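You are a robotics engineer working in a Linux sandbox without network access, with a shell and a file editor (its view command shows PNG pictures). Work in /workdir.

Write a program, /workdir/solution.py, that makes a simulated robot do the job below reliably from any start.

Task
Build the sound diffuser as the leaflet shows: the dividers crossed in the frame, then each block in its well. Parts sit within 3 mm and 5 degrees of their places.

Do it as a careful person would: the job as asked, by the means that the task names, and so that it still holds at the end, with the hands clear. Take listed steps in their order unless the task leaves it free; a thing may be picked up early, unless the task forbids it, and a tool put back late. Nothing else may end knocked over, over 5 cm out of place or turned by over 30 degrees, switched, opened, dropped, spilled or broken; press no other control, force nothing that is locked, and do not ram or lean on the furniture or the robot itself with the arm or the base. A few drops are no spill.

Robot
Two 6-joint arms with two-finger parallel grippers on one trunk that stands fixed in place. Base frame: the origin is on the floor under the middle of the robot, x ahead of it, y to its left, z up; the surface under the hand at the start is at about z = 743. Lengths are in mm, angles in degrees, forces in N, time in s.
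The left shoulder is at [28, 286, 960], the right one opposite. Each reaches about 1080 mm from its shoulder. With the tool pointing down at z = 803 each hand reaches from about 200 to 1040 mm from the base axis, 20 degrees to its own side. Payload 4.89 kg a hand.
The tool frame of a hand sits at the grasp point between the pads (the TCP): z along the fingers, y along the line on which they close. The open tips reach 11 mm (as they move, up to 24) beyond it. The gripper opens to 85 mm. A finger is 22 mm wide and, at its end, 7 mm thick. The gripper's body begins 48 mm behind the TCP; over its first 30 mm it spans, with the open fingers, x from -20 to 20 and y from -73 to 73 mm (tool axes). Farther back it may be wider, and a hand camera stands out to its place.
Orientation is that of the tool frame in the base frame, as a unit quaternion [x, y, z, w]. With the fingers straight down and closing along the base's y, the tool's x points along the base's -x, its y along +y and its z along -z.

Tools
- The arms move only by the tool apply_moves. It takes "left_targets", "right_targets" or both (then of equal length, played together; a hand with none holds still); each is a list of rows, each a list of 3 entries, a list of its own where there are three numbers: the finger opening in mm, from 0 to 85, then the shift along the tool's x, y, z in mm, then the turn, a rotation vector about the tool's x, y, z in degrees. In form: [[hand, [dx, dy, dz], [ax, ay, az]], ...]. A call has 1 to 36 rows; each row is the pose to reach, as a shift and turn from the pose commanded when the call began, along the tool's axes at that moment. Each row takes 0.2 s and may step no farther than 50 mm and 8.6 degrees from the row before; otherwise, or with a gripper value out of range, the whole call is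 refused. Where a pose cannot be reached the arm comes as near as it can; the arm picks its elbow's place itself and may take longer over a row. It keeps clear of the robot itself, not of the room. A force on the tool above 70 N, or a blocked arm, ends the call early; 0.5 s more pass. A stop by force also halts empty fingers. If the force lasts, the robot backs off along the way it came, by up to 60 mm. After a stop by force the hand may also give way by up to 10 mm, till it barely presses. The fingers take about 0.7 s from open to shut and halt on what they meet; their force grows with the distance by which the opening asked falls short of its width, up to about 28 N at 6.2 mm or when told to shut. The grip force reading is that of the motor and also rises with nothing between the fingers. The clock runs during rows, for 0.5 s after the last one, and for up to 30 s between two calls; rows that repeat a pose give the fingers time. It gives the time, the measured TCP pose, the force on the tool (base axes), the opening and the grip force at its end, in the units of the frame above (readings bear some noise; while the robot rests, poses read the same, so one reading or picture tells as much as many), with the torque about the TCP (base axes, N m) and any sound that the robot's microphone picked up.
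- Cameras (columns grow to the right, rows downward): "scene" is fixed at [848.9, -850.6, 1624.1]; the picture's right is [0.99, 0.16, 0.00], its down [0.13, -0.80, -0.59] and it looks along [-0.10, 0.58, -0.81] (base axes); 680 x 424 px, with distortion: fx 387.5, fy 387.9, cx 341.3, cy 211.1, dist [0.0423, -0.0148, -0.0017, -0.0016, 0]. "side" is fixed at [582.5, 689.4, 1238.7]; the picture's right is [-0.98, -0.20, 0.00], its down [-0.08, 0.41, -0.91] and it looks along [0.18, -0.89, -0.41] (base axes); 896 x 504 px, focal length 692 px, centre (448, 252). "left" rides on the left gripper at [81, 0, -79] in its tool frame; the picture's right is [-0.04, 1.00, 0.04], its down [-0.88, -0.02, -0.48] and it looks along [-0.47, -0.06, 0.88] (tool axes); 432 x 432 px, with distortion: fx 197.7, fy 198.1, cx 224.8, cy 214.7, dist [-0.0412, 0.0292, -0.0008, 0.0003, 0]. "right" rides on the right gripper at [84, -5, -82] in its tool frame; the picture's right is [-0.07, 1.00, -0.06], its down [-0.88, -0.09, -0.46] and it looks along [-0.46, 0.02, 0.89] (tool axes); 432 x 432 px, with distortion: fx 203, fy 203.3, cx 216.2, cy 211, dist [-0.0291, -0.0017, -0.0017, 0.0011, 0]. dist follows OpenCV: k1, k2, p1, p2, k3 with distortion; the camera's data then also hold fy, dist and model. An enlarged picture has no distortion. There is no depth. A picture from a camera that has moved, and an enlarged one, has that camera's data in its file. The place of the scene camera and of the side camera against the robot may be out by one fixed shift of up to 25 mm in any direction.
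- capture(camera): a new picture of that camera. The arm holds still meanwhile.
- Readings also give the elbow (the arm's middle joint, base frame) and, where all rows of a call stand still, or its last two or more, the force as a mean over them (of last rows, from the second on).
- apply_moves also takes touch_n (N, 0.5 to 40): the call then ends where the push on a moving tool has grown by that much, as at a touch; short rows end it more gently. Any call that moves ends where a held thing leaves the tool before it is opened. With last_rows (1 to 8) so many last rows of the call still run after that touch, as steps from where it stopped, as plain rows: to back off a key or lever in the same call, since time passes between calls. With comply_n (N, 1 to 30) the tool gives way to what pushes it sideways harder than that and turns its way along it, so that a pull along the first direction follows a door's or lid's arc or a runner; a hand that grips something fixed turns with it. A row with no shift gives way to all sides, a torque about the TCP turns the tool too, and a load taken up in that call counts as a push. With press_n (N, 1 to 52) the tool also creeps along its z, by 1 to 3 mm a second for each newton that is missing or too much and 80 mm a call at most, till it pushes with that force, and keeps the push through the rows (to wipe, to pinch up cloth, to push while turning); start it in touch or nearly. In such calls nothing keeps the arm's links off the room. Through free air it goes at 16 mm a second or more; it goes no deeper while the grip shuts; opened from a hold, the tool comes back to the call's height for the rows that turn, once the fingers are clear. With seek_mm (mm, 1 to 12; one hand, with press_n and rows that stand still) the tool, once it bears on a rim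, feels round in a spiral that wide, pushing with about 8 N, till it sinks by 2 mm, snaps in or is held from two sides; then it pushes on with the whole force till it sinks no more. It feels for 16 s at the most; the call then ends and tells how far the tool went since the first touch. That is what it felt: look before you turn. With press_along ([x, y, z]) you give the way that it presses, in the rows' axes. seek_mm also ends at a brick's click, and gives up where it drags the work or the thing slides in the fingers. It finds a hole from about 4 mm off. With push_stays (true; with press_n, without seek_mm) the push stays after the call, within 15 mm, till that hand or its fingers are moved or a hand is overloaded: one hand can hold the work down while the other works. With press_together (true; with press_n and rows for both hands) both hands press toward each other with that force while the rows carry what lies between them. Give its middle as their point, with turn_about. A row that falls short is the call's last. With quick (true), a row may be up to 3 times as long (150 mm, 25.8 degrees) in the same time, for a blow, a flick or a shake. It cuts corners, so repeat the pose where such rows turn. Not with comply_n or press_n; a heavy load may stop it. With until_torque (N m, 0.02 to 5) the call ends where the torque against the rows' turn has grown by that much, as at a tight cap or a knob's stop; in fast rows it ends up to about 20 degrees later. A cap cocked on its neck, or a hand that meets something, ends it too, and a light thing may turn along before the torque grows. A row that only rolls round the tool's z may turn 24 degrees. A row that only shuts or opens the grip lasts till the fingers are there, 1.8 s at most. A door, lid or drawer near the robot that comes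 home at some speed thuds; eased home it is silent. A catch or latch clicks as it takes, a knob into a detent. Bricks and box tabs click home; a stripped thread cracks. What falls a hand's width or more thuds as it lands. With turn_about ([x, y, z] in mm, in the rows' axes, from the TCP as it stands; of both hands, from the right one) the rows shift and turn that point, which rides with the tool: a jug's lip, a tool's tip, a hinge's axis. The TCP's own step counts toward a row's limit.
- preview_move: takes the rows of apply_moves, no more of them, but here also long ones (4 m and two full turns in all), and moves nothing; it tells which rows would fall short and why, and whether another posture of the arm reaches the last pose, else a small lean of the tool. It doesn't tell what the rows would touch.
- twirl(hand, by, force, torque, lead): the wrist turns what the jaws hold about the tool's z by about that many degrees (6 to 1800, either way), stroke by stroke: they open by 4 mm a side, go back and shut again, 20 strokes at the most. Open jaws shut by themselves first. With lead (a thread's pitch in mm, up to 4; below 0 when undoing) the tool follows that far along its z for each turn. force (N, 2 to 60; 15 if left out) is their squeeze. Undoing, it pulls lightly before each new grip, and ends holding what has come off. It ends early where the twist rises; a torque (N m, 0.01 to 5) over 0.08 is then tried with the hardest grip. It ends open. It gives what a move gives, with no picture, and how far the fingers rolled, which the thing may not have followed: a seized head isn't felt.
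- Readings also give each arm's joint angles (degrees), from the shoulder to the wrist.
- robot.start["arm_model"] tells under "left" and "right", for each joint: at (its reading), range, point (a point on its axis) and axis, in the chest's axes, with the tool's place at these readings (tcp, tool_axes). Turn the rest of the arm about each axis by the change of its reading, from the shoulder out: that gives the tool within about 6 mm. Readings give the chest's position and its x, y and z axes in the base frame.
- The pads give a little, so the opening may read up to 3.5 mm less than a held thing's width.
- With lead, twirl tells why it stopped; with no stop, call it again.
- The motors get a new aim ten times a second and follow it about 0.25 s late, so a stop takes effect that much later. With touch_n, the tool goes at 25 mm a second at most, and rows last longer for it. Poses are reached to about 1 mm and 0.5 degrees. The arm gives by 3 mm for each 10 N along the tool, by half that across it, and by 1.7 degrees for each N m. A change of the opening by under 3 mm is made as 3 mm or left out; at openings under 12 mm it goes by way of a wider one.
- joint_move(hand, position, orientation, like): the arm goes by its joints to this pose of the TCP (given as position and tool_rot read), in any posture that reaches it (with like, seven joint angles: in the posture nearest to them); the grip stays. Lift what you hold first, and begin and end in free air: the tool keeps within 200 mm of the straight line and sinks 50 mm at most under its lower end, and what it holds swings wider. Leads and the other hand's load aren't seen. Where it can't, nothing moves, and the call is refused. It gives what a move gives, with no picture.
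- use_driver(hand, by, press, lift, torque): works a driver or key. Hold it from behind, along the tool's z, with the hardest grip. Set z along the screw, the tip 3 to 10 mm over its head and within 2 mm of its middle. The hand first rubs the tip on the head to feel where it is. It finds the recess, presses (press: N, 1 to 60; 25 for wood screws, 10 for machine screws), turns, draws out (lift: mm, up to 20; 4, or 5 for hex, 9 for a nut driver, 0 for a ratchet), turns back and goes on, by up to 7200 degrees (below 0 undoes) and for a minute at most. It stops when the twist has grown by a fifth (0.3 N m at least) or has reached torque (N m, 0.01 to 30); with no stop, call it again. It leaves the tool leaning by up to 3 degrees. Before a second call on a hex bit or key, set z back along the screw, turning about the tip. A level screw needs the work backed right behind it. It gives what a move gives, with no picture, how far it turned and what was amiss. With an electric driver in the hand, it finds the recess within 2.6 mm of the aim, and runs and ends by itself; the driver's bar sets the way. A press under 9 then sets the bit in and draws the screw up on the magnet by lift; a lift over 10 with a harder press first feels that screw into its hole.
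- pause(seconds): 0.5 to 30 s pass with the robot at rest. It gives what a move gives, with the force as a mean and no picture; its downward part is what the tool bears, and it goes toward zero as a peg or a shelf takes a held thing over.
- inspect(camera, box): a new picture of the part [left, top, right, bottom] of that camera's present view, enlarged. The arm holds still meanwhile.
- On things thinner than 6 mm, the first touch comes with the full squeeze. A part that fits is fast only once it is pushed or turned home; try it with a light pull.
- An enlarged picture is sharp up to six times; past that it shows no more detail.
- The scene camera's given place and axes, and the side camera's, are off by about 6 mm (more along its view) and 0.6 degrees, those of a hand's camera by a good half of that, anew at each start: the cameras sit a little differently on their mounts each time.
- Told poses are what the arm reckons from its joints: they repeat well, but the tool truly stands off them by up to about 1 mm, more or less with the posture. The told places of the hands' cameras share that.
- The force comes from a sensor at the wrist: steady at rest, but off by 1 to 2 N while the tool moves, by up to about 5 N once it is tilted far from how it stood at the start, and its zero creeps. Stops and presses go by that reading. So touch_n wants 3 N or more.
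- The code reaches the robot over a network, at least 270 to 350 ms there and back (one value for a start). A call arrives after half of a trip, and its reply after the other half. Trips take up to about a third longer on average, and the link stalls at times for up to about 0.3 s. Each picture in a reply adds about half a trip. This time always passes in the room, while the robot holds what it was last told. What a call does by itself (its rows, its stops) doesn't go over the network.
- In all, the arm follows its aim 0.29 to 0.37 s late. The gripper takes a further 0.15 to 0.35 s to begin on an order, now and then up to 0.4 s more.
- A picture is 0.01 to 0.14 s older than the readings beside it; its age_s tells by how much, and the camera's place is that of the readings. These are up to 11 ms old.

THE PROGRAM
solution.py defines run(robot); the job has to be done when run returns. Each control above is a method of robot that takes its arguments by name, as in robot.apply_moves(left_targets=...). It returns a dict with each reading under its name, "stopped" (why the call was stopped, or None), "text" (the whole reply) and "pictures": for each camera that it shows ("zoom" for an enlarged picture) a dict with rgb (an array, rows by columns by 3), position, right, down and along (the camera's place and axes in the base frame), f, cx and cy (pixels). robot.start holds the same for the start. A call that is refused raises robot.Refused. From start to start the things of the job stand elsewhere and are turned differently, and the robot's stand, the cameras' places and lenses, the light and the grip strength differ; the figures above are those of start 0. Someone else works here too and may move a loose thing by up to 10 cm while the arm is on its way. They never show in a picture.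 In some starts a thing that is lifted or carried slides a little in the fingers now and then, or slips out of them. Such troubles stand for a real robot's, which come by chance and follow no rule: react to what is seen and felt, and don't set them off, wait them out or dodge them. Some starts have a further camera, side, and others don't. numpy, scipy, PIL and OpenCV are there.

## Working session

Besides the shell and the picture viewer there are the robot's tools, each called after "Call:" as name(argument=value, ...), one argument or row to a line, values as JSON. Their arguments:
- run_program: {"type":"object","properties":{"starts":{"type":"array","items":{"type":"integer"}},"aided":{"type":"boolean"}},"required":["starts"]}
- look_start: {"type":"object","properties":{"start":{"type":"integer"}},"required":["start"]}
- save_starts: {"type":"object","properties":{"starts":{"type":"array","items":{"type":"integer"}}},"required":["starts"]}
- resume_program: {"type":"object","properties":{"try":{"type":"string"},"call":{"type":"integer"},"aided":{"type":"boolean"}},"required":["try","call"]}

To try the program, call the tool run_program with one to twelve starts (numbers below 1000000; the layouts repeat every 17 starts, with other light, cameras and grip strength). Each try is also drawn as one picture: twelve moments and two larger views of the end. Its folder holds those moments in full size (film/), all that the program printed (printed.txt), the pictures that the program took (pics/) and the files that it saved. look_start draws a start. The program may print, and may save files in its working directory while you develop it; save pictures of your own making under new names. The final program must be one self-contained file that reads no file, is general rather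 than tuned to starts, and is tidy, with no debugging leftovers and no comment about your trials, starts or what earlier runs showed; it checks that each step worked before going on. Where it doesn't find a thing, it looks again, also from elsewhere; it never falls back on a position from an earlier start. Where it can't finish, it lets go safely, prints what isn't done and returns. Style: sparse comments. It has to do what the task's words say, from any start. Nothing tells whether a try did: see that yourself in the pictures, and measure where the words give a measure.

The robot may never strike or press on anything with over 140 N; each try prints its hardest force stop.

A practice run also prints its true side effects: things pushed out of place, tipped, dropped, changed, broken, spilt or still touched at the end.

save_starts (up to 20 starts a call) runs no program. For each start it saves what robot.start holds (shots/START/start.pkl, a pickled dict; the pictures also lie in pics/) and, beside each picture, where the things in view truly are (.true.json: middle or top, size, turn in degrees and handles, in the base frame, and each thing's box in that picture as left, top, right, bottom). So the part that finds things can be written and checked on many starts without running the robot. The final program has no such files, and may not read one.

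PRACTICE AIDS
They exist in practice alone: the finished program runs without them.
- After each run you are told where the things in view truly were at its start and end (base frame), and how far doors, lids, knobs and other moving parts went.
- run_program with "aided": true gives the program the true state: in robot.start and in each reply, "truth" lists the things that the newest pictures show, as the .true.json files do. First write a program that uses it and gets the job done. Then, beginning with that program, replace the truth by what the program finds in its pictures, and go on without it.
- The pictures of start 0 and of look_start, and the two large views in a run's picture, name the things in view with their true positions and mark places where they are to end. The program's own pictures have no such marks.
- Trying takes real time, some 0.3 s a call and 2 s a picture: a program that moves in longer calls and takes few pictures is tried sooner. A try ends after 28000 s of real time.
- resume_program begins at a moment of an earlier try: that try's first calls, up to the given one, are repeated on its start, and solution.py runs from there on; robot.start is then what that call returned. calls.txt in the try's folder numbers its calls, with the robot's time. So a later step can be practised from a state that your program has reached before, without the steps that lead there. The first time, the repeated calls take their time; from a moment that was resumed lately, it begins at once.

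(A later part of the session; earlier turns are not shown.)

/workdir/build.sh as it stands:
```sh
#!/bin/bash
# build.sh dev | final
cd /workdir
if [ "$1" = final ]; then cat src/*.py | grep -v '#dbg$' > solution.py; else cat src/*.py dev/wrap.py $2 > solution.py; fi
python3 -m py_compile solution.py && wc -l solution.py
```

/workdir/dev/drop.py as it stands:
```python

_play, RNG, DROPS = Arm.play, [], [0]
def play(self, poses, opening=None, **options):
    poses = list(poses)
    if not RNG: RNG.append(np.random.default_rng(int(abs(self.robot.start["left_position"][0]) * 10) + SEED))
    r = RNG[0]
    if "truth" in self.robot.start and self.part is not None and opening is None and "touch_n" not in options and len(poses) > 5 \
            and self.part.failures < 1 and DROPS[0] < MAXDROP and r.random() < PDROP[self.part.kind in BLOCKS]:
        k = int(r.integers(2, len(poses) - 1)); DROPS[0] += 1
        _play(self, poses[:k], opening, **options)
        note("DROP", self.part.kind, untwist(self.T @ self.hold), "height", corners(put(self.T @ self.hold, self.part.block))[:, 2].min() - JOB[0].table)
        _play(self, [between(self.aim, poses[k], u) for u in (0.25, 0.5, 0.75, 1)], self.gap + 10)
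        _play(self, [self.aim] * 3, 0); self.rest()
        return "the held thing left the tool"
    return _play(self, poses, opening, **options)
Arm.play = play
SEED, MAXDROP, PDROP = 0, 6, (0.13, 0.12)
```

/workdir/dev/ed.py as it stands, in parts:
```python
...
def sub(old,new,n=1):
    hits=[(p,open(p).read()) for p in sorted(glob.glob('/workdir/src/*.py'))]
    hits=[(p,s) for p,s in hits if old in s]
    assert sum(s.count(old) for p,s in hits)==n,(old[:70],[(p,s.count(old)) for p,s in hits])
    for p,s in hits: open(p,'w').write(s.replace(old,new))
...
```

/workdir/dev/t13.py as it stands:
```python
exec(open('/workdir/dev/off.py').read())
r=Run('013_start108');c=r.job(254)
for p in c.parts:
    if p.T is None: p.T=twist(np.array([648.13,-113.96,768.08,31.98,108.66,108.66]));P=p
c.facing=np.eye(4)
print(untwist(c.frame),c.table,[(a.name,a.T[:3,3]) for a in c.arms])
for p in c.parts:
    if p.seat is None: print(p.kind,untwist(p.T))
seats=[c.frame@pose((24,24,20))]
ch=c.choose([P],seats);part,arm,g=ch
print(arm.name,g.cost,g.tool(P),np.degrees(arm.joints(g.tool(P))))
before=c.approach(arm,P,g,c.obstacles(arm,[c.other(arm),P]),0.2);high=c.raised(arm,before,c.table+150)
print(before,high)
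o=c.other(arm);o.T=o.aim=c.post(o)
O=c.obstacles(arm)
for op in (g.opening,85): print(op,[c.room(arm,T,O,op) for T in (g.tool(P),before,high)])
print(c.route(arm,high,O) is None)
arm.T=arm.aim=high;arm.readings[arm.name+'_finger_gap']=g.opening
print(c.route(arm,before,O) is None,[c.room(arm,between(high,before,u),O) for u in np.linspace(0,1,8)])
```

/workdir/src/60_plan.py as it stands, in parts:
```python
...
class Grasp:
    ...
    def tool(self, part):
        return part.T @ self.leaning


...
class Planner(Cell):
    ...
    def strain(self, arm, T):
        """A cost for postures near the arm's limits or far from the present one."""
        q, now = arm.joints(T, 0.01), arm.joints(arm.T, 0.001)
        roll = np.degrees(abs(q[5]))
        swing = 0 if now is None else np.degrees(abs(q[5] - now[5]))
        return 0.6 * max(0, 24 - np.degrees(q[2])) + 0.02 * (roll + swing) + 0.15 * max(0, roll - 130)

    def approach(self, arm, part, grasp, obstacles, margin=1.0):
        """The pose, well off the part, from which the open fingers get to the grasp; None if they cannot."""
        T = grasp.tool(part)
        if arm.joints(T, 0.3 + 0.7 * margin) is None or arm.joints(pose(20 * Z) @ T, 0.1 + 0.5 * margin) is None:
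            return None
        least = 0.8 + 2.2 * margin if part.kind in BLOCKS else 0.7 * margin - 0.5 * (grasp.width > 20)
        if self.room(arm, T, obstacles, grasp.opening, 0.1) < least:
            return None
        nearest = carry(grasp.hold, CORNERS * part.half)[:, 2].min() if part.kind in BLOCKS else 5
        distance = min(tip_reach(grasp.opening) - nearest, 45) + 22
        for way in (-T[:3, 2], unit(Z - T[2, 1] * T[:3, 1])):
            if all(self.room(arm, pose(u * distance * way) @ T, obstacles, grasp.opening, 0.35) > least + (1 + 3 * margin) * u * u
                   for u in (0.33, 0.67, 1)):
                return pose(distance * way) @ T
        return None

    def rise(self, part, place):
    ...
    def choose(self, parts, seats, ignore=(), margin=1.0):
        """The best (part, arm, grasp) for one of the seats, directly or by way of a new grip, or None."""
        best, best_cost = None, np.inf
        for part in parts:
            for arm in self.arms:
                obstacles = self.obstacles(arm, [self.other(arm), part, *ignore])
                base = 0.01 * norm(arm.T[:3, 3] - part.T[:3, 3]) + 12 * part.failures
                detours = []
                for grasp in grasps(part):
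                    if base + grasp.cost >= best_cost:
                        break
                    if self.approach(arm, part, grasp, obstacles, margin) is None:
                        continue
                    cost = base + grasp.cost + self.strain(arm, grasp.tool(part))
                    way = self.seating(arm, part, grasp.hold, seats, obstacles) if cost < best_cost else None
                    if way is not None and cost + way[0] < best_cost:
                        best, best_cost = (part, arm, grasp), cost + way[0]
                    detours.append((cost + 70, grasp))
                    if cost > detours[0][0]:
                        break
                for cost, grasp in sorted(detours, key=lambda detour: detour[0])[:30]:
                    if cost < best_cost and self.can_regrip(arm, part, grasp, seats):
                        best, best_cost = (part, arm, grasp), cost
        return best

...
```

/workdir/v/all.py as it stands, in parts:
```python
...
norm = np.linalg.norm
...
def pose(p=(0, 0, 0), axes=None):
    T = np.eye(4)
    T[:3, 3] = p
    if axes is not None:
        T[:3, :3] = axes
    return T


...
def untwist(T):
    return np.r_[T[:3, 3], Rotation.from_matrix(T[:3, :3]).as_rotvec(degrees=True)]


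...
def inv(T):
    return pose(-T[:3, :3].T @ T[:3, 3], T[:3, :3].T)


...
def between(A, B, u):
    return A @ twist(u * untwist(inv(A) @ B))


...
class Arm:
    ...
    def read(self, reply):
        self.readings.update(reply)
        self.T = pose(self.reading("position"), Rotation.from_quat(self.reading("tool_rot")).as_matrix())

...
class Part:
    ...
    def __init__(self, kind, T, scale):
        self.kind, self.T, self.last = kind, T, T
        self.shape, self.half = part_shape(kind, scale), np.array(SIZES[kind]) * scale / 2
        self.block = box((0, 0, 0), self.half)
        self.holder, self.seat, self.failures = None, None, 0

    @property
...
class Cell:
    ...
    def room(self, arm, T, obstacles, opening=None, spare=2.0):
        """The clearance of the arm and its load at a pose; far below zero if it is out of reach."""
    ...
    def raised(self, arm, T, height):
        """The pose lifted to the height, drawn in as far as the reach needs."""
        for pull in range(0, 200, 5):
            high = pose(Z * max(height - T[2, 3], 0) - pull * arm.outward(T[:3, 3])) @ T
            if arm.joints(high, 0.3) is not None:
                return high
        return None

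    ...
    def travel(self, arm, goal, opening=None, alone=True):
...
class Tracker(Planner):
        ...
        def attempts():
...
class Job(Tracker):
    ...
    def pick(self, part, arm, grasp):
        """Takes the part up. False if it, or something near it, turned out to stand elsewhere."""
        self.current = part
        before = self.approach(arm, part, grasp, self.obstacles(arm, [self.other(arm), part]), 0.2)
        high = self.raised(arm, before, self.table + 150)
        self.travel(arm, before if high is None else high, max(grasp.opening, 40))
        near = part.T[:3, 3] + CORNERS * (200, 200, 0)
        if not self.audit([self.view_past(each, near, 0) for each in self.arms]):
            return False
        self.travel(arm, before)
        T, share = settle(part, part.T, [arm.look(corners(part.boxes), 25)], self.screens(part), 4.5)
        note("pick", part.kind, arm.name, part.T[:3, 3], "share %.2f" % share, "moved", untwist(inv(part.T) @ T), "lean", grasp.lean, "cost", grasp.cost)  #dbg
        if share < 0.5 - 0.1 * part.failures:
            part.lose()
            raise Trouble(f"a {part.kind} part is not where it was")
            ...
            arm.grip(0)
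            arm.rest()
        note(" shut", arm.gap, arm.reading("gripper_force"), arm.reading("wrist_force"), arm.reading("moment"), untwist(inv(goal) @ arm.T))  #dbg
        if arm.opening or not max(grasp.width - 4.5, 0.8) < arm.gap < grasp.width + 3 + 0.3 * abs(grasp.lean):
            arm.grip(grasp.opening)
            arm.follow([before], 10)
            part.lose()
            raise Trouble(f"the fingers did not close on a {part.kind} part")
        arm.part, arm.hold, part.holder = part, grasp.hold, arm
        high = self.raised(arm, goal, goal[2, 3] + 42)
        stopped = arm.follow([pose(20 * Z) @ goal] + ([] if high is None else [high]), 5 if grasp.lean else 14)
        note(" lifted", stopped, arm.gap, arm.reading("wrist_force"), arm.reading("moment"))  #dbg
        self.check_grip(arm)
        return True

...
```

```bash
cd /workdir && cat dev/ed.py && python3 - <<'E'
exec(open('dev/ed.py').read())
sub('''            if all(self.room(arm, pose(u * distance * way) @ T, obstacles, grasp.opening, 0.35) > least + (1 + 3 * margin) * u * u
                   for u in (0.33, 0.67, 1)):
                return pose(distance * way) @ T
        return None
''','''            before = pose(distance * way) @ T
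            stops = [(u, between(T, before, u)) for u in (0.33, 0.67, 1)] + [(1, self.hover(arm, before))]
            if all(self.room(arm, stop, obstacles, grasp.opening, 0.29) > least + (1 + 3 * margin) * u * u for u, stop in stops):
                return before
        return None

    def hover(self, arm, T):
        """The pose lifted above all that stands on the table, if the arm reaches there."""
        high = self.raised(arm, T, self.table + 150)
        return T if high is None else high
''')
sub('''        high = self.raised(arm, before, self.table + 150)
        self.travel(arm, before if high is None else high, max(grasp.opening, 40))
''','''        part.attempts.append((arm, grasp.tool(part)))
        self.travel(arm, self.hover(arm, before), max(grasp.opening, 40))
''')
sub('''        self.holder, self.seat, self.failures = None, None, 0
''','''        self.holder, self.seat, self.failures, self.attempts = None, None, 0, []
''')
sub('''        arm.part, arm.hold, part.holder = part, grasp.hold, arm
        high''','''        arm.part, arm.hold, part.holder, part.attempts = part, grasp.hold, arm, []
        high''')
sub('''                    cost = base + grasp.cost + self.strain(arm, grasp.tool(part))
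''','''                    T = grasp.tool(part)
                    failed = sum(each is arm and norm(untwist(inv(T) @ tried)) < 30 for each, tried in part.attempts)
                    cost = base + grasp.cost + self.strain(arm, T) + 25 * failed ** 2
''')
E
grep -n "def approach" -A22 src/60_plan.py; python3 dev/t13.py | tail -22
```

```text
import glob
def sub(old,new,n=1):
    hits=[(p,open(p).read()) for p in sorted(glob.glob('/workdir/src/*.py'))]
    hits=[(p,s) for p,s in hits if old in s]
    assert sum(s.count(old) for p,s in hits)==n,(old[:70],[(p,s.count(old)) for p,s in hits])
    for p,s in hits: open(p,'w').write(s.replace(old,new))
def cut(a,b,new):
    """replace from marker a up to (not including) marker b (None: end of file)"""
    hits=[(p,open(p).read()) for p in sorted(glob.glob('/workdir/src/*.py'))]
    hits=[(p,s) for p,s in hits if a in s]
    assert len(hits)==1 and hits[0][1].count(a)==1,(a,[p for p,s in hits])
    p,s=hits[0];i=s.index(a);j=len(s) if b is None else s.index(b,i+1)
    open(p,'w').write(s[:i]+new+s[j:])
112:    def approach(self, arm, part, grasp, obstacles, margin=1.0):
113-        """The pose, well off the part, from which the open fingers get to the grasp; None if they cannot."""
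114-        T = grasp.tool(part)
115-        if arm.joints(T, 0.3 + 0.7 * margin) is None or arm.joints(pose(20 * Z) @ T, 0.1 + 0.5 * margin) is None:
116-            return None
117-        least = 0.8 + 2.2 * margin if part.kind in BLOCKS else 0.7 * margin - 0.5 * (grasp.width > 20)
118-        if self.room(arm, T, obstacles, grasp.opening, 0.1) < least:
119-            return None
120-        nearest = carry(grasp.hold, CORNERS * part.half)[:, 2].min() if part.kind in BLOCKS else 5
121-        distance = min(tip_reach(grasp.opening) - nearest, 45) + 22
122-        for way in (-T[:3, 2], unit(Z - T[2, 1] * T[:3, 1])):
123-            before = pose(distance * way) @ T
124-            stops = [(u, between(T, before, u)) for u in (0.33, 0.67, 1)] + [(1, self.hover(arm, before))]
125-            if all(self.room(arm, stop, obstacles, grasp.opening, 0.29) > least + (1 + 3 * margin) * u * u for u, stop in stops):
126-                return before
127-        return None
128-
129-    def hover(self, arm, T):
130-        """The pose lifted above all that stands on the table, if the arm reaches there."""
131-        high = self.raised(arm, T, self.table + 150)
132-        return T if high is None else high
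133-
134-    def rise(self, part, place):
[824.34  43.36 787.25   0.     0.    12.54] 746.8334629488542 [('left', array([ 674.64,   47.55, 1005.42])), ('right', array([ 449.4, -219.5, 1059.5]))]
tall [1096.29 -222.03  798.73   -0.     -0.     54.05]
tall [ 648.13 -113.96  768.08   31.98  108.66  108.66]
tall [ 992.85 -106.39  799.79   -0.     -0.     53.04]
tall [992.48 -12.17 798.11  -0.    -0.    98.82]
right 30.0 [[   0.27    0.84    0.47  623.51]
 [   0.42   -0.54    0.73 -152.15]
 [   0.87    0.     -0.5   770.96]
 [   0.      0.      0.      1.  ]] [  -5.45   52.14  124.15  -38.52   50.28 -135.98]
[[   0.27    0.84    0.47  596.48]
 [   0.42   -0.54    0.73 -194.09]
 [   0.87    0.     -0.5   799.77]
 [   0.      0.      0.      1.  ]] [[   0.27    0.84    0.47  596.48]
 [   0.42   -0.54    0.73 -194.09]
 [   0.87    0.     -0.5   896.83]
 [   0.      0.      0.      1.  ]]
59.305099999999996 [np.float64(5.053920812137157), np.float64(21.93091548049147), 40.0]
85 [np.float64(9.112171598937316), np.float64(30.049939657674464), 40.0]
False
False [40.0, 40.0, 40.0, 40.0, 40.0, np.float64(35.79710358362143), np.float64(28.86400953205648), np.float64(21.93091548049147)]
```

```bash
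cd /workdir && python3 - <<'E'
exec(open('dev/ed.py').read())
sub("grasp.opening, 0.29)","grasp.opening, 0.3)")
E
sed -i 's/^SEED, MAXDROP, PDROP = .*/SEED, MAXDROP, PDROP = 1, 6, (0.17, 0.12)/' dev/drop.py && ./build.sh dev dev/drop.py
```

```text
2058 solution.py
```

Call:
run_program(
  starts=[2,4,8,10,11,0,1,6,12,14],
  aided=true,
)

```text
start 2: the program ran to its end; ended at 1044 s after 657 calls; force stops 0; side effects: none; picture: runs/014_start2/film.png
truly, at the start (base frame, mm): upper divider middle [801.0, 157.0, 760.0], turned -105.0 degrees; upper divider middle [920.0, 143.0, 760.0], turned 75.0 degrees; upper divider middle [843.0, 158.0, 760.0], turned 75.0 degrees; lower divider middle [881.0, 148.0, 760.0], turned -105.0 degrees; lower divider middle [958.0, 128.0, 760.0], turned -105.0 degrees; lower divider middle [996.0, 118.0, 760.0], turned -105.0 degrees; short block middle [567.0, -162.0, 764.0], turned -148.0 degrees; short block middle [605.0, -508.0, 764.0], turned 46.0 degrees; short block middle [668.0, -421.0, 764.0], turned -69.0 degrees; short block middle [1014.0, -480.0, 764.0], turned 62.0 degrees; medium block middle [563.0, -370.0, 777.0], turned -23.0 degrees; medium block middle [830.0, -454.0, 777.0], turned -40.0 degrees; medium block middle [844.0, -608.0, 777.0], turned -180.0 degrees; medium block middle [693.0, -63.0, 777.0], turned -46.0 degrees; tall block middle [841.0, -277.0, 790.0], turned -7.0 degrees; tall block middle [546.0, -254.0, 790.0], turned -105.0 degrees
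truly, at the end (base frame, mm): upper divider middle [827.0, -117.0, 775.0], turned -15.0 degrees; upper divider middle [920.0, 143.0, 760.0], turned 75.0 degrees; upper divider middle [843.0, 158.0, 760.0], turned 75.0 degrees; lower divider middle [778.0, -104.0, 763.0], turned -105.0 degrees; lower divider middle [827.0, -117.0, 763.0], turned -105.0 degrees; lower divider middle [876.0, -131.0, 763.0], turned -105.0 degrees; short block middle [567.0, -162.0, 764.0], turned -148.0 degrees; short block middle [605.0, -508.0, 764.0], turned 46.0 degrees; short block middle [668.0, -421.0, 764.0], turned -69.0 degrees; short block middle [1014.0, -480.0, 764.0], turned 62.0 degrees; medium block middle [563.0, -370.0, 777.0], turned -23.0 degrees; medium block middle [830.0, -454.0, 777.0], turned -40.0 degrees; medium block middle [844.0, -608.0, 777.0], turned -180.0 degrees; medium block middle [693.0, -63.0, 777.0], turned -46.0 degrees; tall block middle [841.0, -277.0, 790.0], turned -7.0 degrees; tall block middle [546.0, -254.0, 790.0], turned -105.0 degrees
Not done: 3 upper divider(s) not in place.
Not done: 4 short block(s) not in place.
Not done: 4 medium block(s) not in place.
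Not done: 4 tall block(s) not in place.
cpu 230 seated 3

start 4: the program ran to its end; ended at 1112 s after 679 calls; force stops 0; side effects: none; picture: runs/014_start4/film.png
truly, at the start (base frame, mm): upper divider middle [752.0, 257.0, 766.0], turned -97.0 degrees; upper divider middle [787.0, 252.0, 766.0], turned -97.0 degrees; upper divider middle [893.0, 239.0, 766.0], turned -97.0 degrees; lower divider middle [858.0, 243.0, 766.0], turned -97.0 degrees; lower divider middle [822.0, 248.0, 766.0], turned -97.0 degrees; lower divider middle [942.0, 229.0, 766.0], turned -98.0 degrees; short block middle [695.0, -349.0, 770.0], turned 74.0 degrees; short block middle [529.0, -350.0, 770.0], turned -19.0 degrees; short block middle [826.0, -239.0, 770.0], turned -142.0 degrees; short block middle [842.0, -394.0, 770.0], turned 17.0 degrees; medium block middle [509.0, -264.0, 782.0], turned 49.0 degrees; medium block middle [567.0, -222.0, 782.0], turned -8.0 degrees; medium block middle [959.0, -312.0, 782.0], turned -35.0 degrees; medium block middle [656.0, -215.0, 782.0], turned 11.0 degrees; tall block middle [916.0, -481.0, 793.0], turned -82.0 degrees; tall block middle [744.0, -278.0, 793.0], turned 172.0 degrees
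truly, at the end (base frame, mm): upper divider middle [802.0, -22.0, 769.0], turned -7.0 degrees; upper divider middle [796.0, -67.0, 769.0], turned -7.0 degrees; upper divider middle [807.0, 23.0, 769.0], turned 173.0 degrees; lower divider middle [802.0, -22.0, 769.0], turned -97.0 degrees; lower divider middle [847.0, -28.0, 769.0], turned -97.0 degrees; lower divider middle [756.0, -16.0, 769.0], turned -97.0 degrees; short block middle [730.0, -35.0, 778.0], turned 173.0 degrees; short block middle [872.0, -8.0, 778.0], turned -7.0 degrees; short block middle [816.0, -92.0, 778.0], turned 172.0 degrees; short block middle [787.0, 49.0, 778.0], turned -7.0 degrees; medium block middle [736.0, 10.0, 790.0], turned 173.0 degrees; medium block middle [833.0, 43.0, 790.0], turned -7.0 degrees; medium block middle [776.0, -42.0, 790.0], turned -7.0 degrees; medium block middle [861.0, -99.0, 790.0], turned -7.0 degrees; tall block middle [782.0, 4.0, 802.0], turned -97.0 degrees; tall block middle [822.0, -47.0, 802.0], turned 173.0 degrees
cpu 93 seated 18

start 8: the program ran to its end; ended at 1134 s after 681 calls; force stops 0; side effects: none; picture: runs/014_start8/film.png
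truly, at the start (base frame, mm): upper divider middle [928.0, 356.0, 765.0], turned -96.0 degrees; upper divider middle [820.0, 367.0, 765.0], turned -96.0 degrees; upper divider middle [953.0, 349.0, 765.0], turned -96.0 degrees; lower divider middle [906.0, 365.0, 765.0], turned -94.0 degrees; lower divider middle [760.0, 370.0, 765.0], turned -99.0 degrees; lower divider middle [856.0, 363.0, 765.0], turned -96.0 degrees; short block middle [702.0, 15.0, 769.0], turned -114.0 degrees; short block middle [885.0, -119.0, 769.0], turned 167.0 degrees; short block middle [891.0, -254.0, 769.0], turned 142.0 degrees; short block middle [725.0, -113.0, 769.0], turned -96.0 degrees; medium block middle [738.0, -367.0, 781.0], turned 178.0 degrees; medium block middle [693.0, 153.0, 781.0], turned -45.0 degrees; medium block middle [804.0, -166.0, 781.0], turned 79.0 degrees; medium block middle [786.0, -272.0, 781.0], turned 94.0 degrees; tall block middle [548.0, -367.0, 793.0], turned -54.0 degrees; tall block middle [994.0, 86.0, 793.0], turned 32.0 degrees
truly, at the end (base frame, mm): upper divider middle [838.0, 47.0, 768.0], turned 174.0 degrees; upper divider middle [842.0, 93.0, 768.0], turned 174.0 degrees; upper divider middle [847.0, 140.0, 768.0], turned 174.0 degrees; lower divider middle [796.0, 98.0, 768.0], turned -96.0 degrees; lower divider middle [889.0, 89.0, 768.0], turned -96.0 degrees; lower divider middle [842.0, 93.0, 768.0], turned -96.0 degrees; short block middle [858.0, 21.0, 778.0], turned -96.0 degrees; short block middle [827.0, 165.0, 778.0], turned 174.0 degrees; short block middle [771.0, 77.0, 778.0], turned 174.0 degrees; short block middle [915.0, 110.0, 778.0], turned -96.0 degrees; medium block middle [817.0, 73.0, 790.0],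 turned 175.0 degrees; medium block middle [873.0, 161.0, 790.0], turned -6.0 degrees; medium block middle [906.0, 17.0, 790.0], turned 85.0 degrees; medium block middle [776.0, 124.0, 790.0], turned 174.0 degrees; tall block middle [919.0, 156.0, 802.0], turned -6.0 degrees; tall block middle [1013.0, 101.0, 766.0], turned 85.0 degrees
Not done: 1 tall block(s) not in place.
cpu 95 seated 17

start 10: the program ran to its end; ended at 1271 s after 739 calls; force stops 0; side effects: none; picture: runs/014_start10/film.png
truly, at the start (base frame, mm): upper divider middle [728.0, 281.0, 760.0], turned -90.0 degrees; upper divider middle [901.0, 280.0, 760.0], turned 91.0 degrees; upper divider middle [927.0, 280.0, 760.0], turned 90.0 degrees; lower divider middle [847.0, 280.0, 760.0], turned -90.0 degrees; lower divider middle [755.0, 267.0, 760.0], turned 90.0 degrees; lower divider middle [807.0, 267.0, 760.0], turned 89.0 degrees; short block middle [615.0, -52.0, 765.0], turned 55.0 degrees; short block middle [941.0, -456.0, 765.0], turned -160.0 degrees; short block middle [854.0, -363.0, 765.0], turned -91.0 degrees; short block middle [632.0, -366.0, 765.0], turned -67.0 degrees; medium block middle [947.0, -342.0, 778.0], turned -8.0 degrees; medium block middle [646.0, -239.0, 778.0], turned 95.0 degrees; medium block middle [943.0, -241.0, 778.0], turned -111.0 degrees; medium block middle [859.0, -170.0, 778.0], turned 21.0 degrees; tall block middle [795.0, -321.0, 791.0], turned 176.0 degrees; tall block middle [793.0, -164.0, 791.0], turned 110.0 degrees
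truly, at the end (base frame, mm): upper divider middle [821.0, -41.0, 764.0], turned 180.0 degrees; upper divider middle [820.0, 10.0, 764.0], turned 180.0 degrees; upper divider middle [821.0, 62.0, 764.0], turned 180.0 degrees; lower divider middle [872.0, 10.0, 764.0], turned 90.0 degrees; lower divider middle [769.0, 10.0, 764.0], turned 90.0 degrees; lower divider middle [820.0, 10.0, 764.0], turned 90.0 degrees; short block middle [846.0, -67.0, 774.0], turned 0.0 degrees; short block middle [743.0, -15.0, 774.0], turned 180.0 degrees; short block middle [897.0, 35.0, 774.0], turned -90.0 degrees; short block middle [794.0, 87.0, 774.0], turned 90.0 degrees; medium block middle [744.0, 37.0, 787.0], turned 90.0 degrees; medium block middle [847.0, 87.0, 787.0], turned 180.0 degrees; medium block middle [897.0, -68.0, 787.0], turned -91.0 degrees; medium block middle [795.0, -16.0, 787.0], turned 0.0 degrees; tall block middle [795.0, 36.0, 800.0], turned 180.0 degrees; tall block middle [744.0, -66.0, 800.0], turned 90.0 degrees
cpu 138 seated 18

start 11: the program ran to its end; ended at 1021 s after 620 calls; force stops 0; side effects: none; picture: runs/014_start11/film.png
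truly, at the start (base frame, mm): upper divider middle [971.0, 47.0, 770.0], turned 76.0 degrees; upper divider middle [832.0, 82.0, 770.0], turned -104.0 degrees; upper divider middle [936.0, 56.0, 770.0], turned 76.0 degrees; lower divider middle [902.0, 65.0, 770.0], turned -104.0 degrees; lower divider middle [868.0, 77.0, 770.0], turned 76.0 degrees; lower divider middle [780.0, 94.0, 770.0], turned 75.0 degrees; short block middle [779.0, -348.0, 773.0], turned 78.0 degrees; short block middle [797.0, -526.0, 773.0], turned -166.0 degrees; short block middle [897.0, -533.0, 773.0], turned -70.0 degrees; short block middle [547.0, -176.0, 773.0], turned -147.0 degrees; medium block middle [881.0, -347.0, 785.0], turned -44.0 degrees; medium block middle [914.0, -443.0, 785.0], turned 142.0 degrees; medium block middle [687.0, -615.0, 785.0], turned 40.0 degrees; medium block middle [995.0, -560.0, 785.0], turned -122.0 degrees; tall block middle [463.0, -490.0, 797.0], turned -22.0 degrees; tall block middle [537.0, -336.0, 797.0], turned -129.0 degrees
truly, at the end (base frame, mm): upper divider middle [825.0, -147.0, 772.0], turned -14.0 degrees; upper divider middle [813.0, -192.0, 772.0], turned 166.0 degrees; upper divider middle [802.0, -237.0, 772.0], turned -14.0 degrees; lower divider middle [769.0, -180.0, 772.0], turned -104.0 degrees; lower divider middle [814.0, -192.0, 772.0], turned 76.0 degrees; lower divider middle [859.0, -203.0, 772.0], turned 76.0 degrees; short block middle [887.0, -186.0, 782.0], turned 76.0 degrees; short block middle [808.0, -118.0, 782.0], turned 166.0 degrees; short block middle [741.0, -197.0, 782.0], turned -14.0 degrees; short block middle [819.0, -265.0, 782.0], turned 166.0 degrees; medium block middle [864.0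, -276.0, 794.0], turned -14.0 degrees; medium block middle [853.0, -129.0, 794.0], turned 166.0 degrees; medium block middle [752.0, -152.0, 794.0], turned 166.0 degrees; medium block middle [785.0, -209.0, 794.0], turned -104.0 degrees; tall block middle [729.0, -242.0, 806.0], turned -14.0 degrees; tall block middle [830.0, -220.0, 806.0], turned -104.0 degrees
cpu 86 seated 18

start 0: the program ran to its end; ended at 1174 s after 636 calls; force stops 0; side effects: none; picture: runs/014_start0/film.png
truly, at the start (base frame, mm): upper divider middle [841.0, 109.0, 765.0], turned -105.0 degrees; upper divider middle [997.0, 68.0, 765.0], turned 75.0 degrees; upper divider middle [958.0, 78.0, 765.0], turned -105.0 degrees; lower divider middle [919.0, 89.0, 765.0], turned -105.0 degrees; lower divider middle [880.0, 99.0, 765.0], turned 75.0 degrees; lower divider middle [1036.0, 58.0, 765.0], turned -105.0 degrees; short block middle [729.0, -502.0, 769.0], turned 31.0 degrees; short block middle [675.0, -154.0, 769.0], turned 152.0 degrees; short block middle [599.0, -218.0, 769.0], turned 130.0 degrees; short block middle [944.0, -588.0, 769.0], turned 171.0 degrees; medium block middle [639.0, -619.0, 783.0], turned 64.0 degrees; medium block middle [957.0, -349.0, 783.0], turned -20.0 degrees; medium block middle [710.0, -409.0, 783.0], turned -68.0 degrees; medium block middle [826.0, -641.0, 783.0], turned 176.0 degrees; tall block middle [569.0, -310.0, 796.0], turned -65.0 degrees; tall block middle [666.0, -467.0, 796.0], turned -115.0 degrees
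truly, at the end (base frame, mm): upper divider middle [864.0, -176.0, 768.0], turned 165.0 degrees; upper divider middle [877.0, -126.0, 768.0], turned 165.0 degrees; upper divider middle [851.0, -226.0, 768.0], turned 165.0 degrees; lower divider middle [864.0, -176.0, 768.0], turned -105.0 degrees; lower divider middle [914.0, -189.0, 768.0], turned 75.0 degrees; lower divider middle [814.0, -163.0, 768.0], turned -105.0 degrees; short block middle [947.0, -171.0, 779.0], turned -15.0 degrees; short block middle [869.0, -258.0, 779.0], turned 165.0 degrees; short block middle [782.0, -181.0, 779.0], turned 166.0 degrees; short block middle [859.0, -94.0, 779.0], turned 165.0 degrees; medium block middle [639.0, -619.0, 783.0], turned 64.0 degrees; medium block middle [779.0, -369.0, 783.0], turned -131.0 degrees; medium block middle [920.0, -271.0, 792.0], turned -105.0 degrees; medium block middle [826.0, -641.0, 783.0], turned 176.0 degrees; tall block middle [570.0, -310.0, 796.0], turned -66.0 degrees; tall block middle [666.0, -467.0, 796.0], turned -115.0 degrees
Not done: 3 medium block(s) not in place.
Not done: 4 tall block(s) not in place.
cpu 181 seated 11

start 1: the program ran to its end; ended at 538 s after 248 calls; force stops 0; side effects: none; picture: runs/014_start1/film.png
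truly, at the start (base frame, mm): upper divider middle [736.0, 327.0, 756.0], turned -91.0 degrees; upper divider middle [786.0, 319.0, 756.0], turned -93.0 degrees; upper divider middle [824.0, 309.0, 756.0], turned -93.0 degrees; lower divider middle [862.0, 315.0, 756.0], turned -93.0 degrees; lower divider middle [900.0, 314.0, 756.0], turned -93.0 degrees; lower divider middle [921.0, 307.0, 756.0], turned -93.0 degrees; short block middle [853.0, -177.0, 760.0], turned -27.0 degrees; short block middle [873.0, -106.0, 760.0], turned 161.0 degrees; short block middle [807.0, -334.0, 760.0], turned -53.0 degrees; short block middle [668.0, -115.0, 760.0], turned -5.0 degrees; medium block middle [741.0, -423.0, 772.0], turned -28.0 degrees; medium block middle [932.0, -328.0, 772.0], turned 44.0 degrees; medium block middle [646.0, -360.0, 772.0], turned 36.0 degrees; medium block middle [749.0, -199.0, 772.0], turned 116.0 degrees; tall block middle [580.0, -97.0, 784.0], turned 43.0 degrees; tall block middle [1087.0, -343.0, 784.0], turned -26.0 degrees
truly, at the end (base frame, mm): 
Not done: 2 lower divider(s) not in place.
Not done: 3 upper divider(s) not in place.
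Not done: 4 short block(s) not in place.
Not done: 4 medium block(s) not in place.
Not done: 4 tall block(s) not in place.
cpu 99 seated 1

start 6: the program ran to its end; ended at 1870 s after 990 calls; force stops 0; side effects: none; picture: runs/014_start6/film.png
truly, at the start (base frame, mm): upper divider middle [673.0, 286.0, 768.0], turned -77.0 degrees; upper divider middle [712.0, 295.0, 768.0], turned -77.0 degrees; upper divider middle [751.0, 303.0, 768.0], turned -77.0 degrees; lower divider middle [791.0, 312.0, 768.0], turned -77.0 degrees; lower divider middle [815.0, 320.0, 768.0], turned -80.0 degrees; lower divider middle [869.0, 330.0, 768.0], turned -77.0 degrees; short block middle [659.0, 35.0, 772.0], turned 15.0 degrees; short block middle [969.0, -354.0, 772.0], turned -10.0 degrees; short block middle [851.0, -165.0, 772.0], turned 8.0 degrees; short block middle [778.0, -172.0, 772.0], turned 8.0 degrees; medium block middle [839.0, -273.0, 786.0], turned 145.0 degrees; medium block middle [569.0, -174.0, 786.0], turned 158.0 degrees; medium block middle [791.0, -329.0, 786.0], turned -77.0 degrees; medium block middle [925.0, -267.0, 786.0], turned -75.0 degrees; tall block middle [992.0, -12.0, 799.0], turned -171.0 degrees; tall block middle [655.0, -48.0, 799.0], turned 155.0 degrees
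truly, at the end (base frame, mm): upper divider middle [813.0, 94.0, 771.0], turned -167.0 degrees; upper divider middle [824.0, 43.0, 771.0], turned 12.0 degrees; upper divider middle [836.0, -7.0, 771.0], turned -167.0 degrees; lower divider middle [774.0, 32.0, 771.0], turned -77.0 degrees; lower divider middle [824.0, 44.0, 771.0], turned -78.0 degrees; lower divider middle [875.0, 55.0, 771.0], turned -78.0 degrees; short block middle [895.0, 85.0, 782.0], turned 103.0 degrees; short block middle [754.0, 1.0, 782.0], turned 13.0 degrees; short block middle [782.0, 113.0, 782.0], turned 13.0 degrees; short block middle [867.0, -27.0, 782.0], turned 13.0 degrees; medium block middle [743.0, 52.0, 795.0], turned 102.0 degrees; medium block middle [833.0, 125.0, 795.0], turned -167.0 degrees; medium block middle [804.0, 13.0, 795.0], turned -78.0 degrees; medium block middle [192.0, 49.0, 68.0], turned 55.0 degrees; tall block middle [793.0, 62.0, 808.0], turned -168.0 degrees; tall block middle [884.0, 136.0, 808.0], turned -168.0 degrees
Not done: 1 medium block(s) not in place.
cpu 192 seated 17

start 12: the program ran to its end; ended at 1350 s after 814 calls; force stops 0; side effects: none; picture: runs/014_start12/film.png
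truly, at the start (base frame, mm): upper divider middle [792.0, 313.0, 767.0], turned -98.0 degrees; upper divider middle [901.0, 297.0, 767.0], turned 82.0 degrees; upper divider middle [973.0, 286.0, 767.0], turned 82.0 degrees; lower divider middle [829.0, 307.0, 767.0], turned 82.0 degrees; lower divider middle [937.0, 291.0, 767.0], turned -98.0 degrees; lower divider middle [866.0, 312.0, 767.0], turned 82.0 degrees; short block middle [675.0, 250.0, 770.0], turned 161.0 degrees; short block middle [888.0, -457.0, 770.0], turned 148.0 degrees; short block middle [751.0, -338.0, 770.0], turned 97.0 degrees; short block middle [585.0, -414.0, 770.0], turned 123.0 degrees; medium block middle [863.0, -123.0, 783.0], turned -4.0 degrees; medium block middle [872.0, -287.0, 783.0], turned 149.0 degrees; medium block middle [643.0, -46.0, 783.0], turned -33.0 degrees; medium block middle [720.0, -449.0, 783.0], turned -4.0 degrees; tall block middle [617.0, -285.0, 795.0], turned 105.0 degrees; tall block middle [698.0, -205.0, 795.0], turned 168.0 degrees
truly, at the end (base frame, mm): upper divider middle [832.0, -14.0, 770.0], turned 171.0 degrees; upper divider middle [838.0, 33.0, 770.0], turned -8.0 degrees; upper divider middle [845.0, 80.0, 770.0], turned -9.0 degrees; lower divider middle [838.0, 33.0, 770.0], turned 82.0 degrees; lower divider middle [791.0, 40.0, 770.0], turned -98.0 degrees; lower divider middle [885.0, 26.0, 770.0], turned -98.0 degrees; short block middle [826.0, 107.0, 779.0], turned 171.0 degrees; short block middle [913.0, 46.0, 779.0], turned -8.0 degrees; short block middle [852.0, -41.0, 779.0], turned 82.0 degrees; short block middle [765.0, 20.0, 779.0], turned 172.0 degrees; medium block middle [898.0, -48.0, 791.0], turned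 -8.0 degrees; medium block middle [772.0, 68.0, 791.0], turned 172.0 degrees; medium block middle [872.0, 99.0, 791.0], turned -9.0 degrees; medium block middle [812.0, 13.0, 791.0], turned -8.0 degrees; tall block middle [758.0, -27.0, 803.0], turned 82.0 degrees; tall block middle [859.0, 6.0, 803.0], turned 172.0 degrees
cpu 111 seated 18

start 14: the program ran to its end; ended at 1155 s after 680 calls; force stops 0; side effects: none; picture: runs/014_start14/film.png
truly, at the start (base frame, mm): upper divider middle [688.0, 322.0, 753.0], turned -84.0 degrees; upper divider middle [740.0, 338.0, 753.0], turned -86.0 degrees; upper divider middle [765.0, 334.0, 753.0], turned -86.0 degrees; lower divider middle [800.0, 352.0, 753.0], turned -87.0 degrees; lower divider middle [839.0, 329.0, 753.0], turned -85.0 degrees; lower divider middle [888.0, 349.0, 753.0], turned -86.0 degrees; short block middle [778.0, -187.0, 757.0], turned 173.0 degrees; short block middle [615.0, 81.0, 757.0], turned -65.0 degrees; short block middle [890.0, -195.0, 757.0], turned 75.0 degrees; short block middle [871.0, -75.0, 757.0], turned 66.0 degrees; medium block middle [1069.0, -369.0, 769.0], turned 29.0 degrees; medium block middle [966.0, 10.0, 769.0], turned 69.0 degrees; medium block middle [744.0, -91.0, 769.0], turned 133.0 degrees; medium block middle [850.0, -333.0, 769.0], turned -160.0 degrees; tall block middle [708.0, -332.0, 782.0], turned -35.0 degrees; tall block middle [880.0, -430.0, 782.0], turned -166.0 degrees
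truly, at the end (base frame, mm): upper divider middle [806.0, 120.0, 756.0], turned 4.0 degrees; upper divider middle [813.0, 24.0, 756.0], turned -176.0 degrees; upper divider middle [810.0, 73.0, 756.0], turned 4.0 degrees; lower divider middle [858.0, 76.0, 756.0], turned -86.0 degrees; lower divider middle [810.0, 72.0, 756.0], turned -86.0 degrees; lower divider middle [762.0, 69.0, 756.0], turned -86.0 degrees; short block middle [839.0, 2.0, 766.0], turned -176.0 degrees; short block middle [880.0, 102.0, 766.0], turned -86.0 degrees; short block middle [780.0, 143.0, 766.0], turned 94.0 degrees; short block middle [740.0, 44.0, 766.0], turned 94.0 degrees; medium block middle [736.0, 91.0, 778.0], turned 94.0 degrees; medium block middle [887.0, 6.0, 778.0], turned 94.0 degrees; medium block middle [828.0, 146.0, 778.0], turned -176.0 degrees; medium block middle [787.0, 48.0, 778.0], turned -176.0 degrees; tall block middle [835.0, 49.0, 791.0], turned -86.0 degrees; tall block middle [743.0, -5.0, 791.0], turned -176.0 degrees
cpu 99 seated 18
```

```bash
cd /workdir && for s in 2 1 0 8; do echo == $s; grep -E "DROP|TROUBLE|search|audit|clearing|pressed|taken|set down|Error" runs/014_start$s/notes.txt | cut -c1-170 | head -42; done
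```

```text
== 2
 147.8 c66 p24 DROP lower [802.   -61.17 879.58   0.17   0.09  75.21] height 125.22
 152.9 c69 p24 TROUBLE the left arm was stopped on its way: the held thing left the tool
 155.6 c71 p24 TROUBLE a lower part slipped from the fingers
 182.0 c85 p29 search lower 0 170 5 0.84 [821.02 -74.63 769.15  74.37  56.14  76.53]
 227.4 c103 p35  taken None 5.6 [-0.6 -1.5  1.3] [-0.18  0.25 -0.2   0.32  0.02  0.26]
 353.2 c188 p76  taken None 5.2 [0.1 0.7 0.9] [ 0.32  0.45 -0.11 -0.13  0.08  0.08]
 435.2 c245 p105 TROUBLE a upper part does not go into its place
 437.8 c248 p106 TROUBLE the left arm has no free way
 441.3 c251 p107 TROUBLE the left arm has no free way
 444.9 c254 p108 TROUBLE the left arm has no free way
 448.6 c257 p109 TROUBLE the left arm has no free way
 452.1 c260 p110 TROUBLE the left arm has no free way
 455.8 c263 p111 TROUBLE the left arm has no free way
 459.4 c266 p112 TROUBLE the left arm has no free way
 463.0 c269 p113 TROUBLE the left arm has no free way
 467.5 c272 p114 TROUBLE the left arm has no free way
 472.0 c275 p115 TROUBLE the left arm has no free way
 476.5 c278 p116 TROUBLE the left arm has no free way
 481.0 c281 p117 TROUBLE the left arm has no free way
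 485.5 c284 p118 TROUBLE the left arm has no free way
 489.9 c287 p119 TROUBLE the left arm has no free way
 494.4 c290 p120 TROUBLE the left arm has no free way
 498.8 c293 p121 TROUBLE the left arm has no free way
 503.3 c296 p122 TROUBLE the left arm has no free way
 507.6 c299 p123 TROUBLE the left arm has no free way
 512.0 c302 p124 TROUBLE the left arm has no free way
 516.5 c305 p125 TROUBLE the left arm has no free way
 520.9 c308 p126 TROUBLE the left arm has no free way
 525.3 c311 p127 TROUBLE the left arm has no free way
 529.8 c314 p128 TROUBLE the left arm has no free way
 534.2 c317 p129 TROUBLE the left arm has no free way
 538.7 c320 p130 TROUBLE the left arm has no free way
 543.3 c323 p131 TROUBLE the left arm has no free way
 548.0 c326 p132 TROUBLE the left arm has no free way
 552.4 c329 p133 TROUBLE the left arm has no free way
 556.9 c332 p134 TROUBLE the left arm has no free way
 561.4 c335 p135 TROUBLE the left arm has no free way
 565.8 c338 p136 TROUBLE the left arm has no free way
 570.2 c341 p137 TROUBLE the left arm has no free way
 574.7 c344 p138 TROUBLE the left arm has no free way
 579.1 c347 p139 TROUBLE the left arm has no free way
 583.6 c350 p140 TROUBLE the left arm has no free way
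== 1
 176.3 c94 p39 DROP lower [896.83 313.2  774.87 -16.11 -15.47  85.48] height 24.27
 181.2 c97 p39 TROUBLE a lower part slipped from the fingers
 202.6 c110 p44 search lower 0 170 5 0.77 [899.64 317.89 755.29  -0.     0.    87.31]
 231.1 c120 p47 TROUBLE a lower part slipped from the fingers
 252.6 c133 p52 audit lower [920.9  306.93 755.12] 5 0.34
 252.6 c133 p52 search lower 0 170 5 0.79 [884.73 323.56 751.71  94.68 -99.58 -46.78]
 279.5 c143 p57 search lower 0 170 5 0.68 [923.53 306.87 749.68  63.13  61.06  70.07]
 307.1 c153 p62 search lower 0 139.16 5 0.61 [922.76 306.54 751.47 -45.57  44.93 -84.25]
 333.6 c163 p67 search lower 1 170 5 0.65 [923.04 306.74 751.82 -54.22  57.73 -79.48]
 361.4 c173 p72 search lower 1 139.16 5 0.71 [921.64 306.71 749.01 -44.23  46.32 -83.97]
 415.3 c194 p80  taken None 0.0 [ 0.6  0.4 -0.4] [ 0.26  0.89 -0.07 -0.1  -0.18  0.11]
 419.1 c196 p80 TROUBLE the other hand did not get hold of the divider
 452.2 c208 p83  taken None 0.0 [-0.6  3.1  0.3] [ 0.23 -0.32  0.    0.05 -0.15  0.33]
 456.2 c210 p83 TROUBLE the other hand did not get hold of the divider
 478.5 c221 p86  taken None 0.0 [ 0.2  3.5 -0.3] [-0.11 -0.16  0.05 -0.02 -0.07  0.05]
 482.5 c223 p86 TROUBLE the other hand did not get hold of the divider
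 505.0 c234 p89  taken None 0.0 [-0.5  3.3 -0.3] [-0.44  0.26 -0.59 -0.24 -0.12  0.21]
 509.0 c236 p89 TROUBLE the other hand did not get hold of the divider
 528.4 c244 p91  set down False [-0.7  0.4  1.3] 5.33
== 0
 149.3 c65 p24 DROP lower [ 915.77 -180.35  848.74    0.06   -0.03   75.22] height 88.7
 154.4 c68 p24 TROUBLE the right arm was stopped on its way: the held thing left the tool
 157.2 c70 p24 TROUBLE a lower part slipped from the fingers
 181.3 c83 p29 search lower 0 170 5 0.82 [ 919.73 -171.25  786.73   10.28    4.62 -104.89]
 312.6 c160 p65  taken None 5.3 [ 0.2 -0.6  0. ] [-0.15  0.03  0.45  0.12 -0.04  0.06]
 469.2 c256 p112  taken None 5.3 [2.6 0.2 0.5] [ 0.17 -0.49 -0.08 -0.11  0.02  0.01]
 622.2 c353 p160 TROUBLE the fingers did not close on a short part
 644.0 c366 p165 search short 0 170 5 0.79 [ 511.66 -226.44  769.33   -0.      0.     40.84]
 672.1 c378 p169 DROP short [ 782.78 -300.77  916.14   -0.27    0.22   59.43] height 145.4
 678.5 c381 p169 TROUBLE the right arm was stopped on its way: the held thing left the tool
 681.3 c383 p169 TROUBLE a short part slipped from the fingers
 701.0 c395 p174 search short 0 170 5 0.78 [ 856.78 -493.79  770.59   -0.5     0.03   78.55]
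 856.9 c491 p222 DROP medium [ 914.91 -166.08  913.96   -0.2    -0.08    5.6 ] height 129.98
 862.6 c494 p222 TROUBLE the right arm was stopped on its way: the held thing left the tool
 865.3 c496 p222 TROUBLE a medium part slipped from the fingers
 885.1 c508 p227 search medium 0 170 5 0.8 [ 850.2  -195.95  808.24   -7.06  -90.14   -6.9 ]
 893.2 c509 p227 TROUBLE the left arm has no free way
 896.1 c511 p227 TROUBLE the left arm has no free way
 899.2 c513 p227 TROUBLE the left arm has no free way
 902.5 c515 p227 TROUBLE the left arm has no free way
 935.5 c532 p232  set down True [-1.5  1.4 -0.4] 5.9
 939.1 c534 p232 TROUBLE the right arm has no free way
 943.6 c536 p232 TROUBLE the right arm has no free way
 947.7 c538 p232 TROUBLE the right arm has no free way
 952.2 c540 p232 TROUBLE the right arm has no free way
 956.4 c542 p232 TROUBLE the right arm has no free way
 961.0 c544 p232 TROUBLE the right arm has no free way
 965.5 c546 p232 TROUBLE the right arm has no free way
 970.4 c548 p232 TROUBLE the right arm has no free way
 975.5 c550 p232 TROUBLE the right arm has no free way
 980.0 c552 p232 TROUBLE the right arm has no free way
 984.4 c554 p232 TROUBLE the right arm has no free way
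 988.6 c556 p232 TROUBLE the right arm has no free way
 993.1 c558 p232 TROUBLE the right arm has no free way
 997.7 c560 p232 TROUBLE the right arm has no free way
1002.7 c562 p232 TROUBLE the right arm has no free way
1007.9 c564 p232 TROUBLE the right arm has no free way
1012.3 c566 p232 TROUBLE the right arm has no free way
1016.4 c568 p232 TROUBLE the right arm has no free way
1020.2 c570 p232 TROUBLE the right arm has no free way
1025.2 c572 p232 TROUBLE the right arm has no free way
1028.9 c574 p232 TROUBLE the right arm has no free way
== 8
 226.8 c124 p54 DROP lower [822.92 141.23 887.63   0.25   0.15  84.45] height 127.21
 232.1 c127 p54 TROUBLE the left arm was stopped on its way: the held thing left the tool
 234.7 c129 p54 TROUBLE a lower part slipped from the fingers
 255.6 c142 p59 search lower 0 170 5 0.82 [819.25 132.92 786.83   7.   -10.27  83.47]
 678.0 c421 p202 DROP medium [816.64  72.57 834.76   0.03   0.    -5.72] height 52.98
 683.5 c424 p202 TROUBLE a medium part slipped from the fingers
 711.1 c438 p207 search medium 0 170 5 0.77 [817.59  73.45 789.92   0.21  -0.64  85.02]
 789.0 c479 p225 DROP medium [906.17  16.93 895.22   0.2   -0.05  84.3 ] height 113.35
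 794.5 c482 p225 TROUBLE the left arm was stopped on its way: the held thing left the tool
 797.1 c484 p225 TROUBLE a medium part slipped from the fingers
 819.3 c497 p230 search medium 0 170 5 0.8 [905.98  17.56 790.23  -0.05   0.28  -5.54]
 845.0 c512 p236 DROP tall [ 730.92 -198.96  907.64   -0.42    0.27   14.28] height 113.71
 850.5 c515 p236 TROUBLE the left arm was stopped on its way: the held thing left the tool
 853.1 c517 p236 TROUBLE a tall part slipped from the fingers
 878.9 c530 p241 search tall 0 170 5 0.8 [ 685.36 -128.37  765.99   80.3    48.27   48.28]
 982.6 c596 p273 DROP tall [820.76 -86.31 926.35   0.07  -0.17  66.76] height 132.6
 987.9 c599 p273 TROUBLE the right arm was stopped on its way: the held thing left the tool
 990.5 c601 p273 TROUBLE a tall part slipped from the fingers
1009.5 c613 p278 search tall 0 170 5 0.84 [824.42 -69.11 792.96  -0.    -0.    66.23]
1072.1 c653 p296 DROP tall [956.5   92.4  939.52   1.62   1.15  45.5 ] height 145.05
1077.5 c656 p296 TROUBLE the left arm was stopped on its way: the held thing left the tool
1080.1 c658 p296 TROUBLE a tall part slipped from the fingers
1099.4 c670 p301 search tall 0 170 5 0.63 [1012.85  102.    765.87   71.43   65.83   65.83]
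1123.7 c680 p306 search tall 0 87.65 5 0.68 [1013.19  101.98  766.16   66.44  -72.07  -73.17]
```

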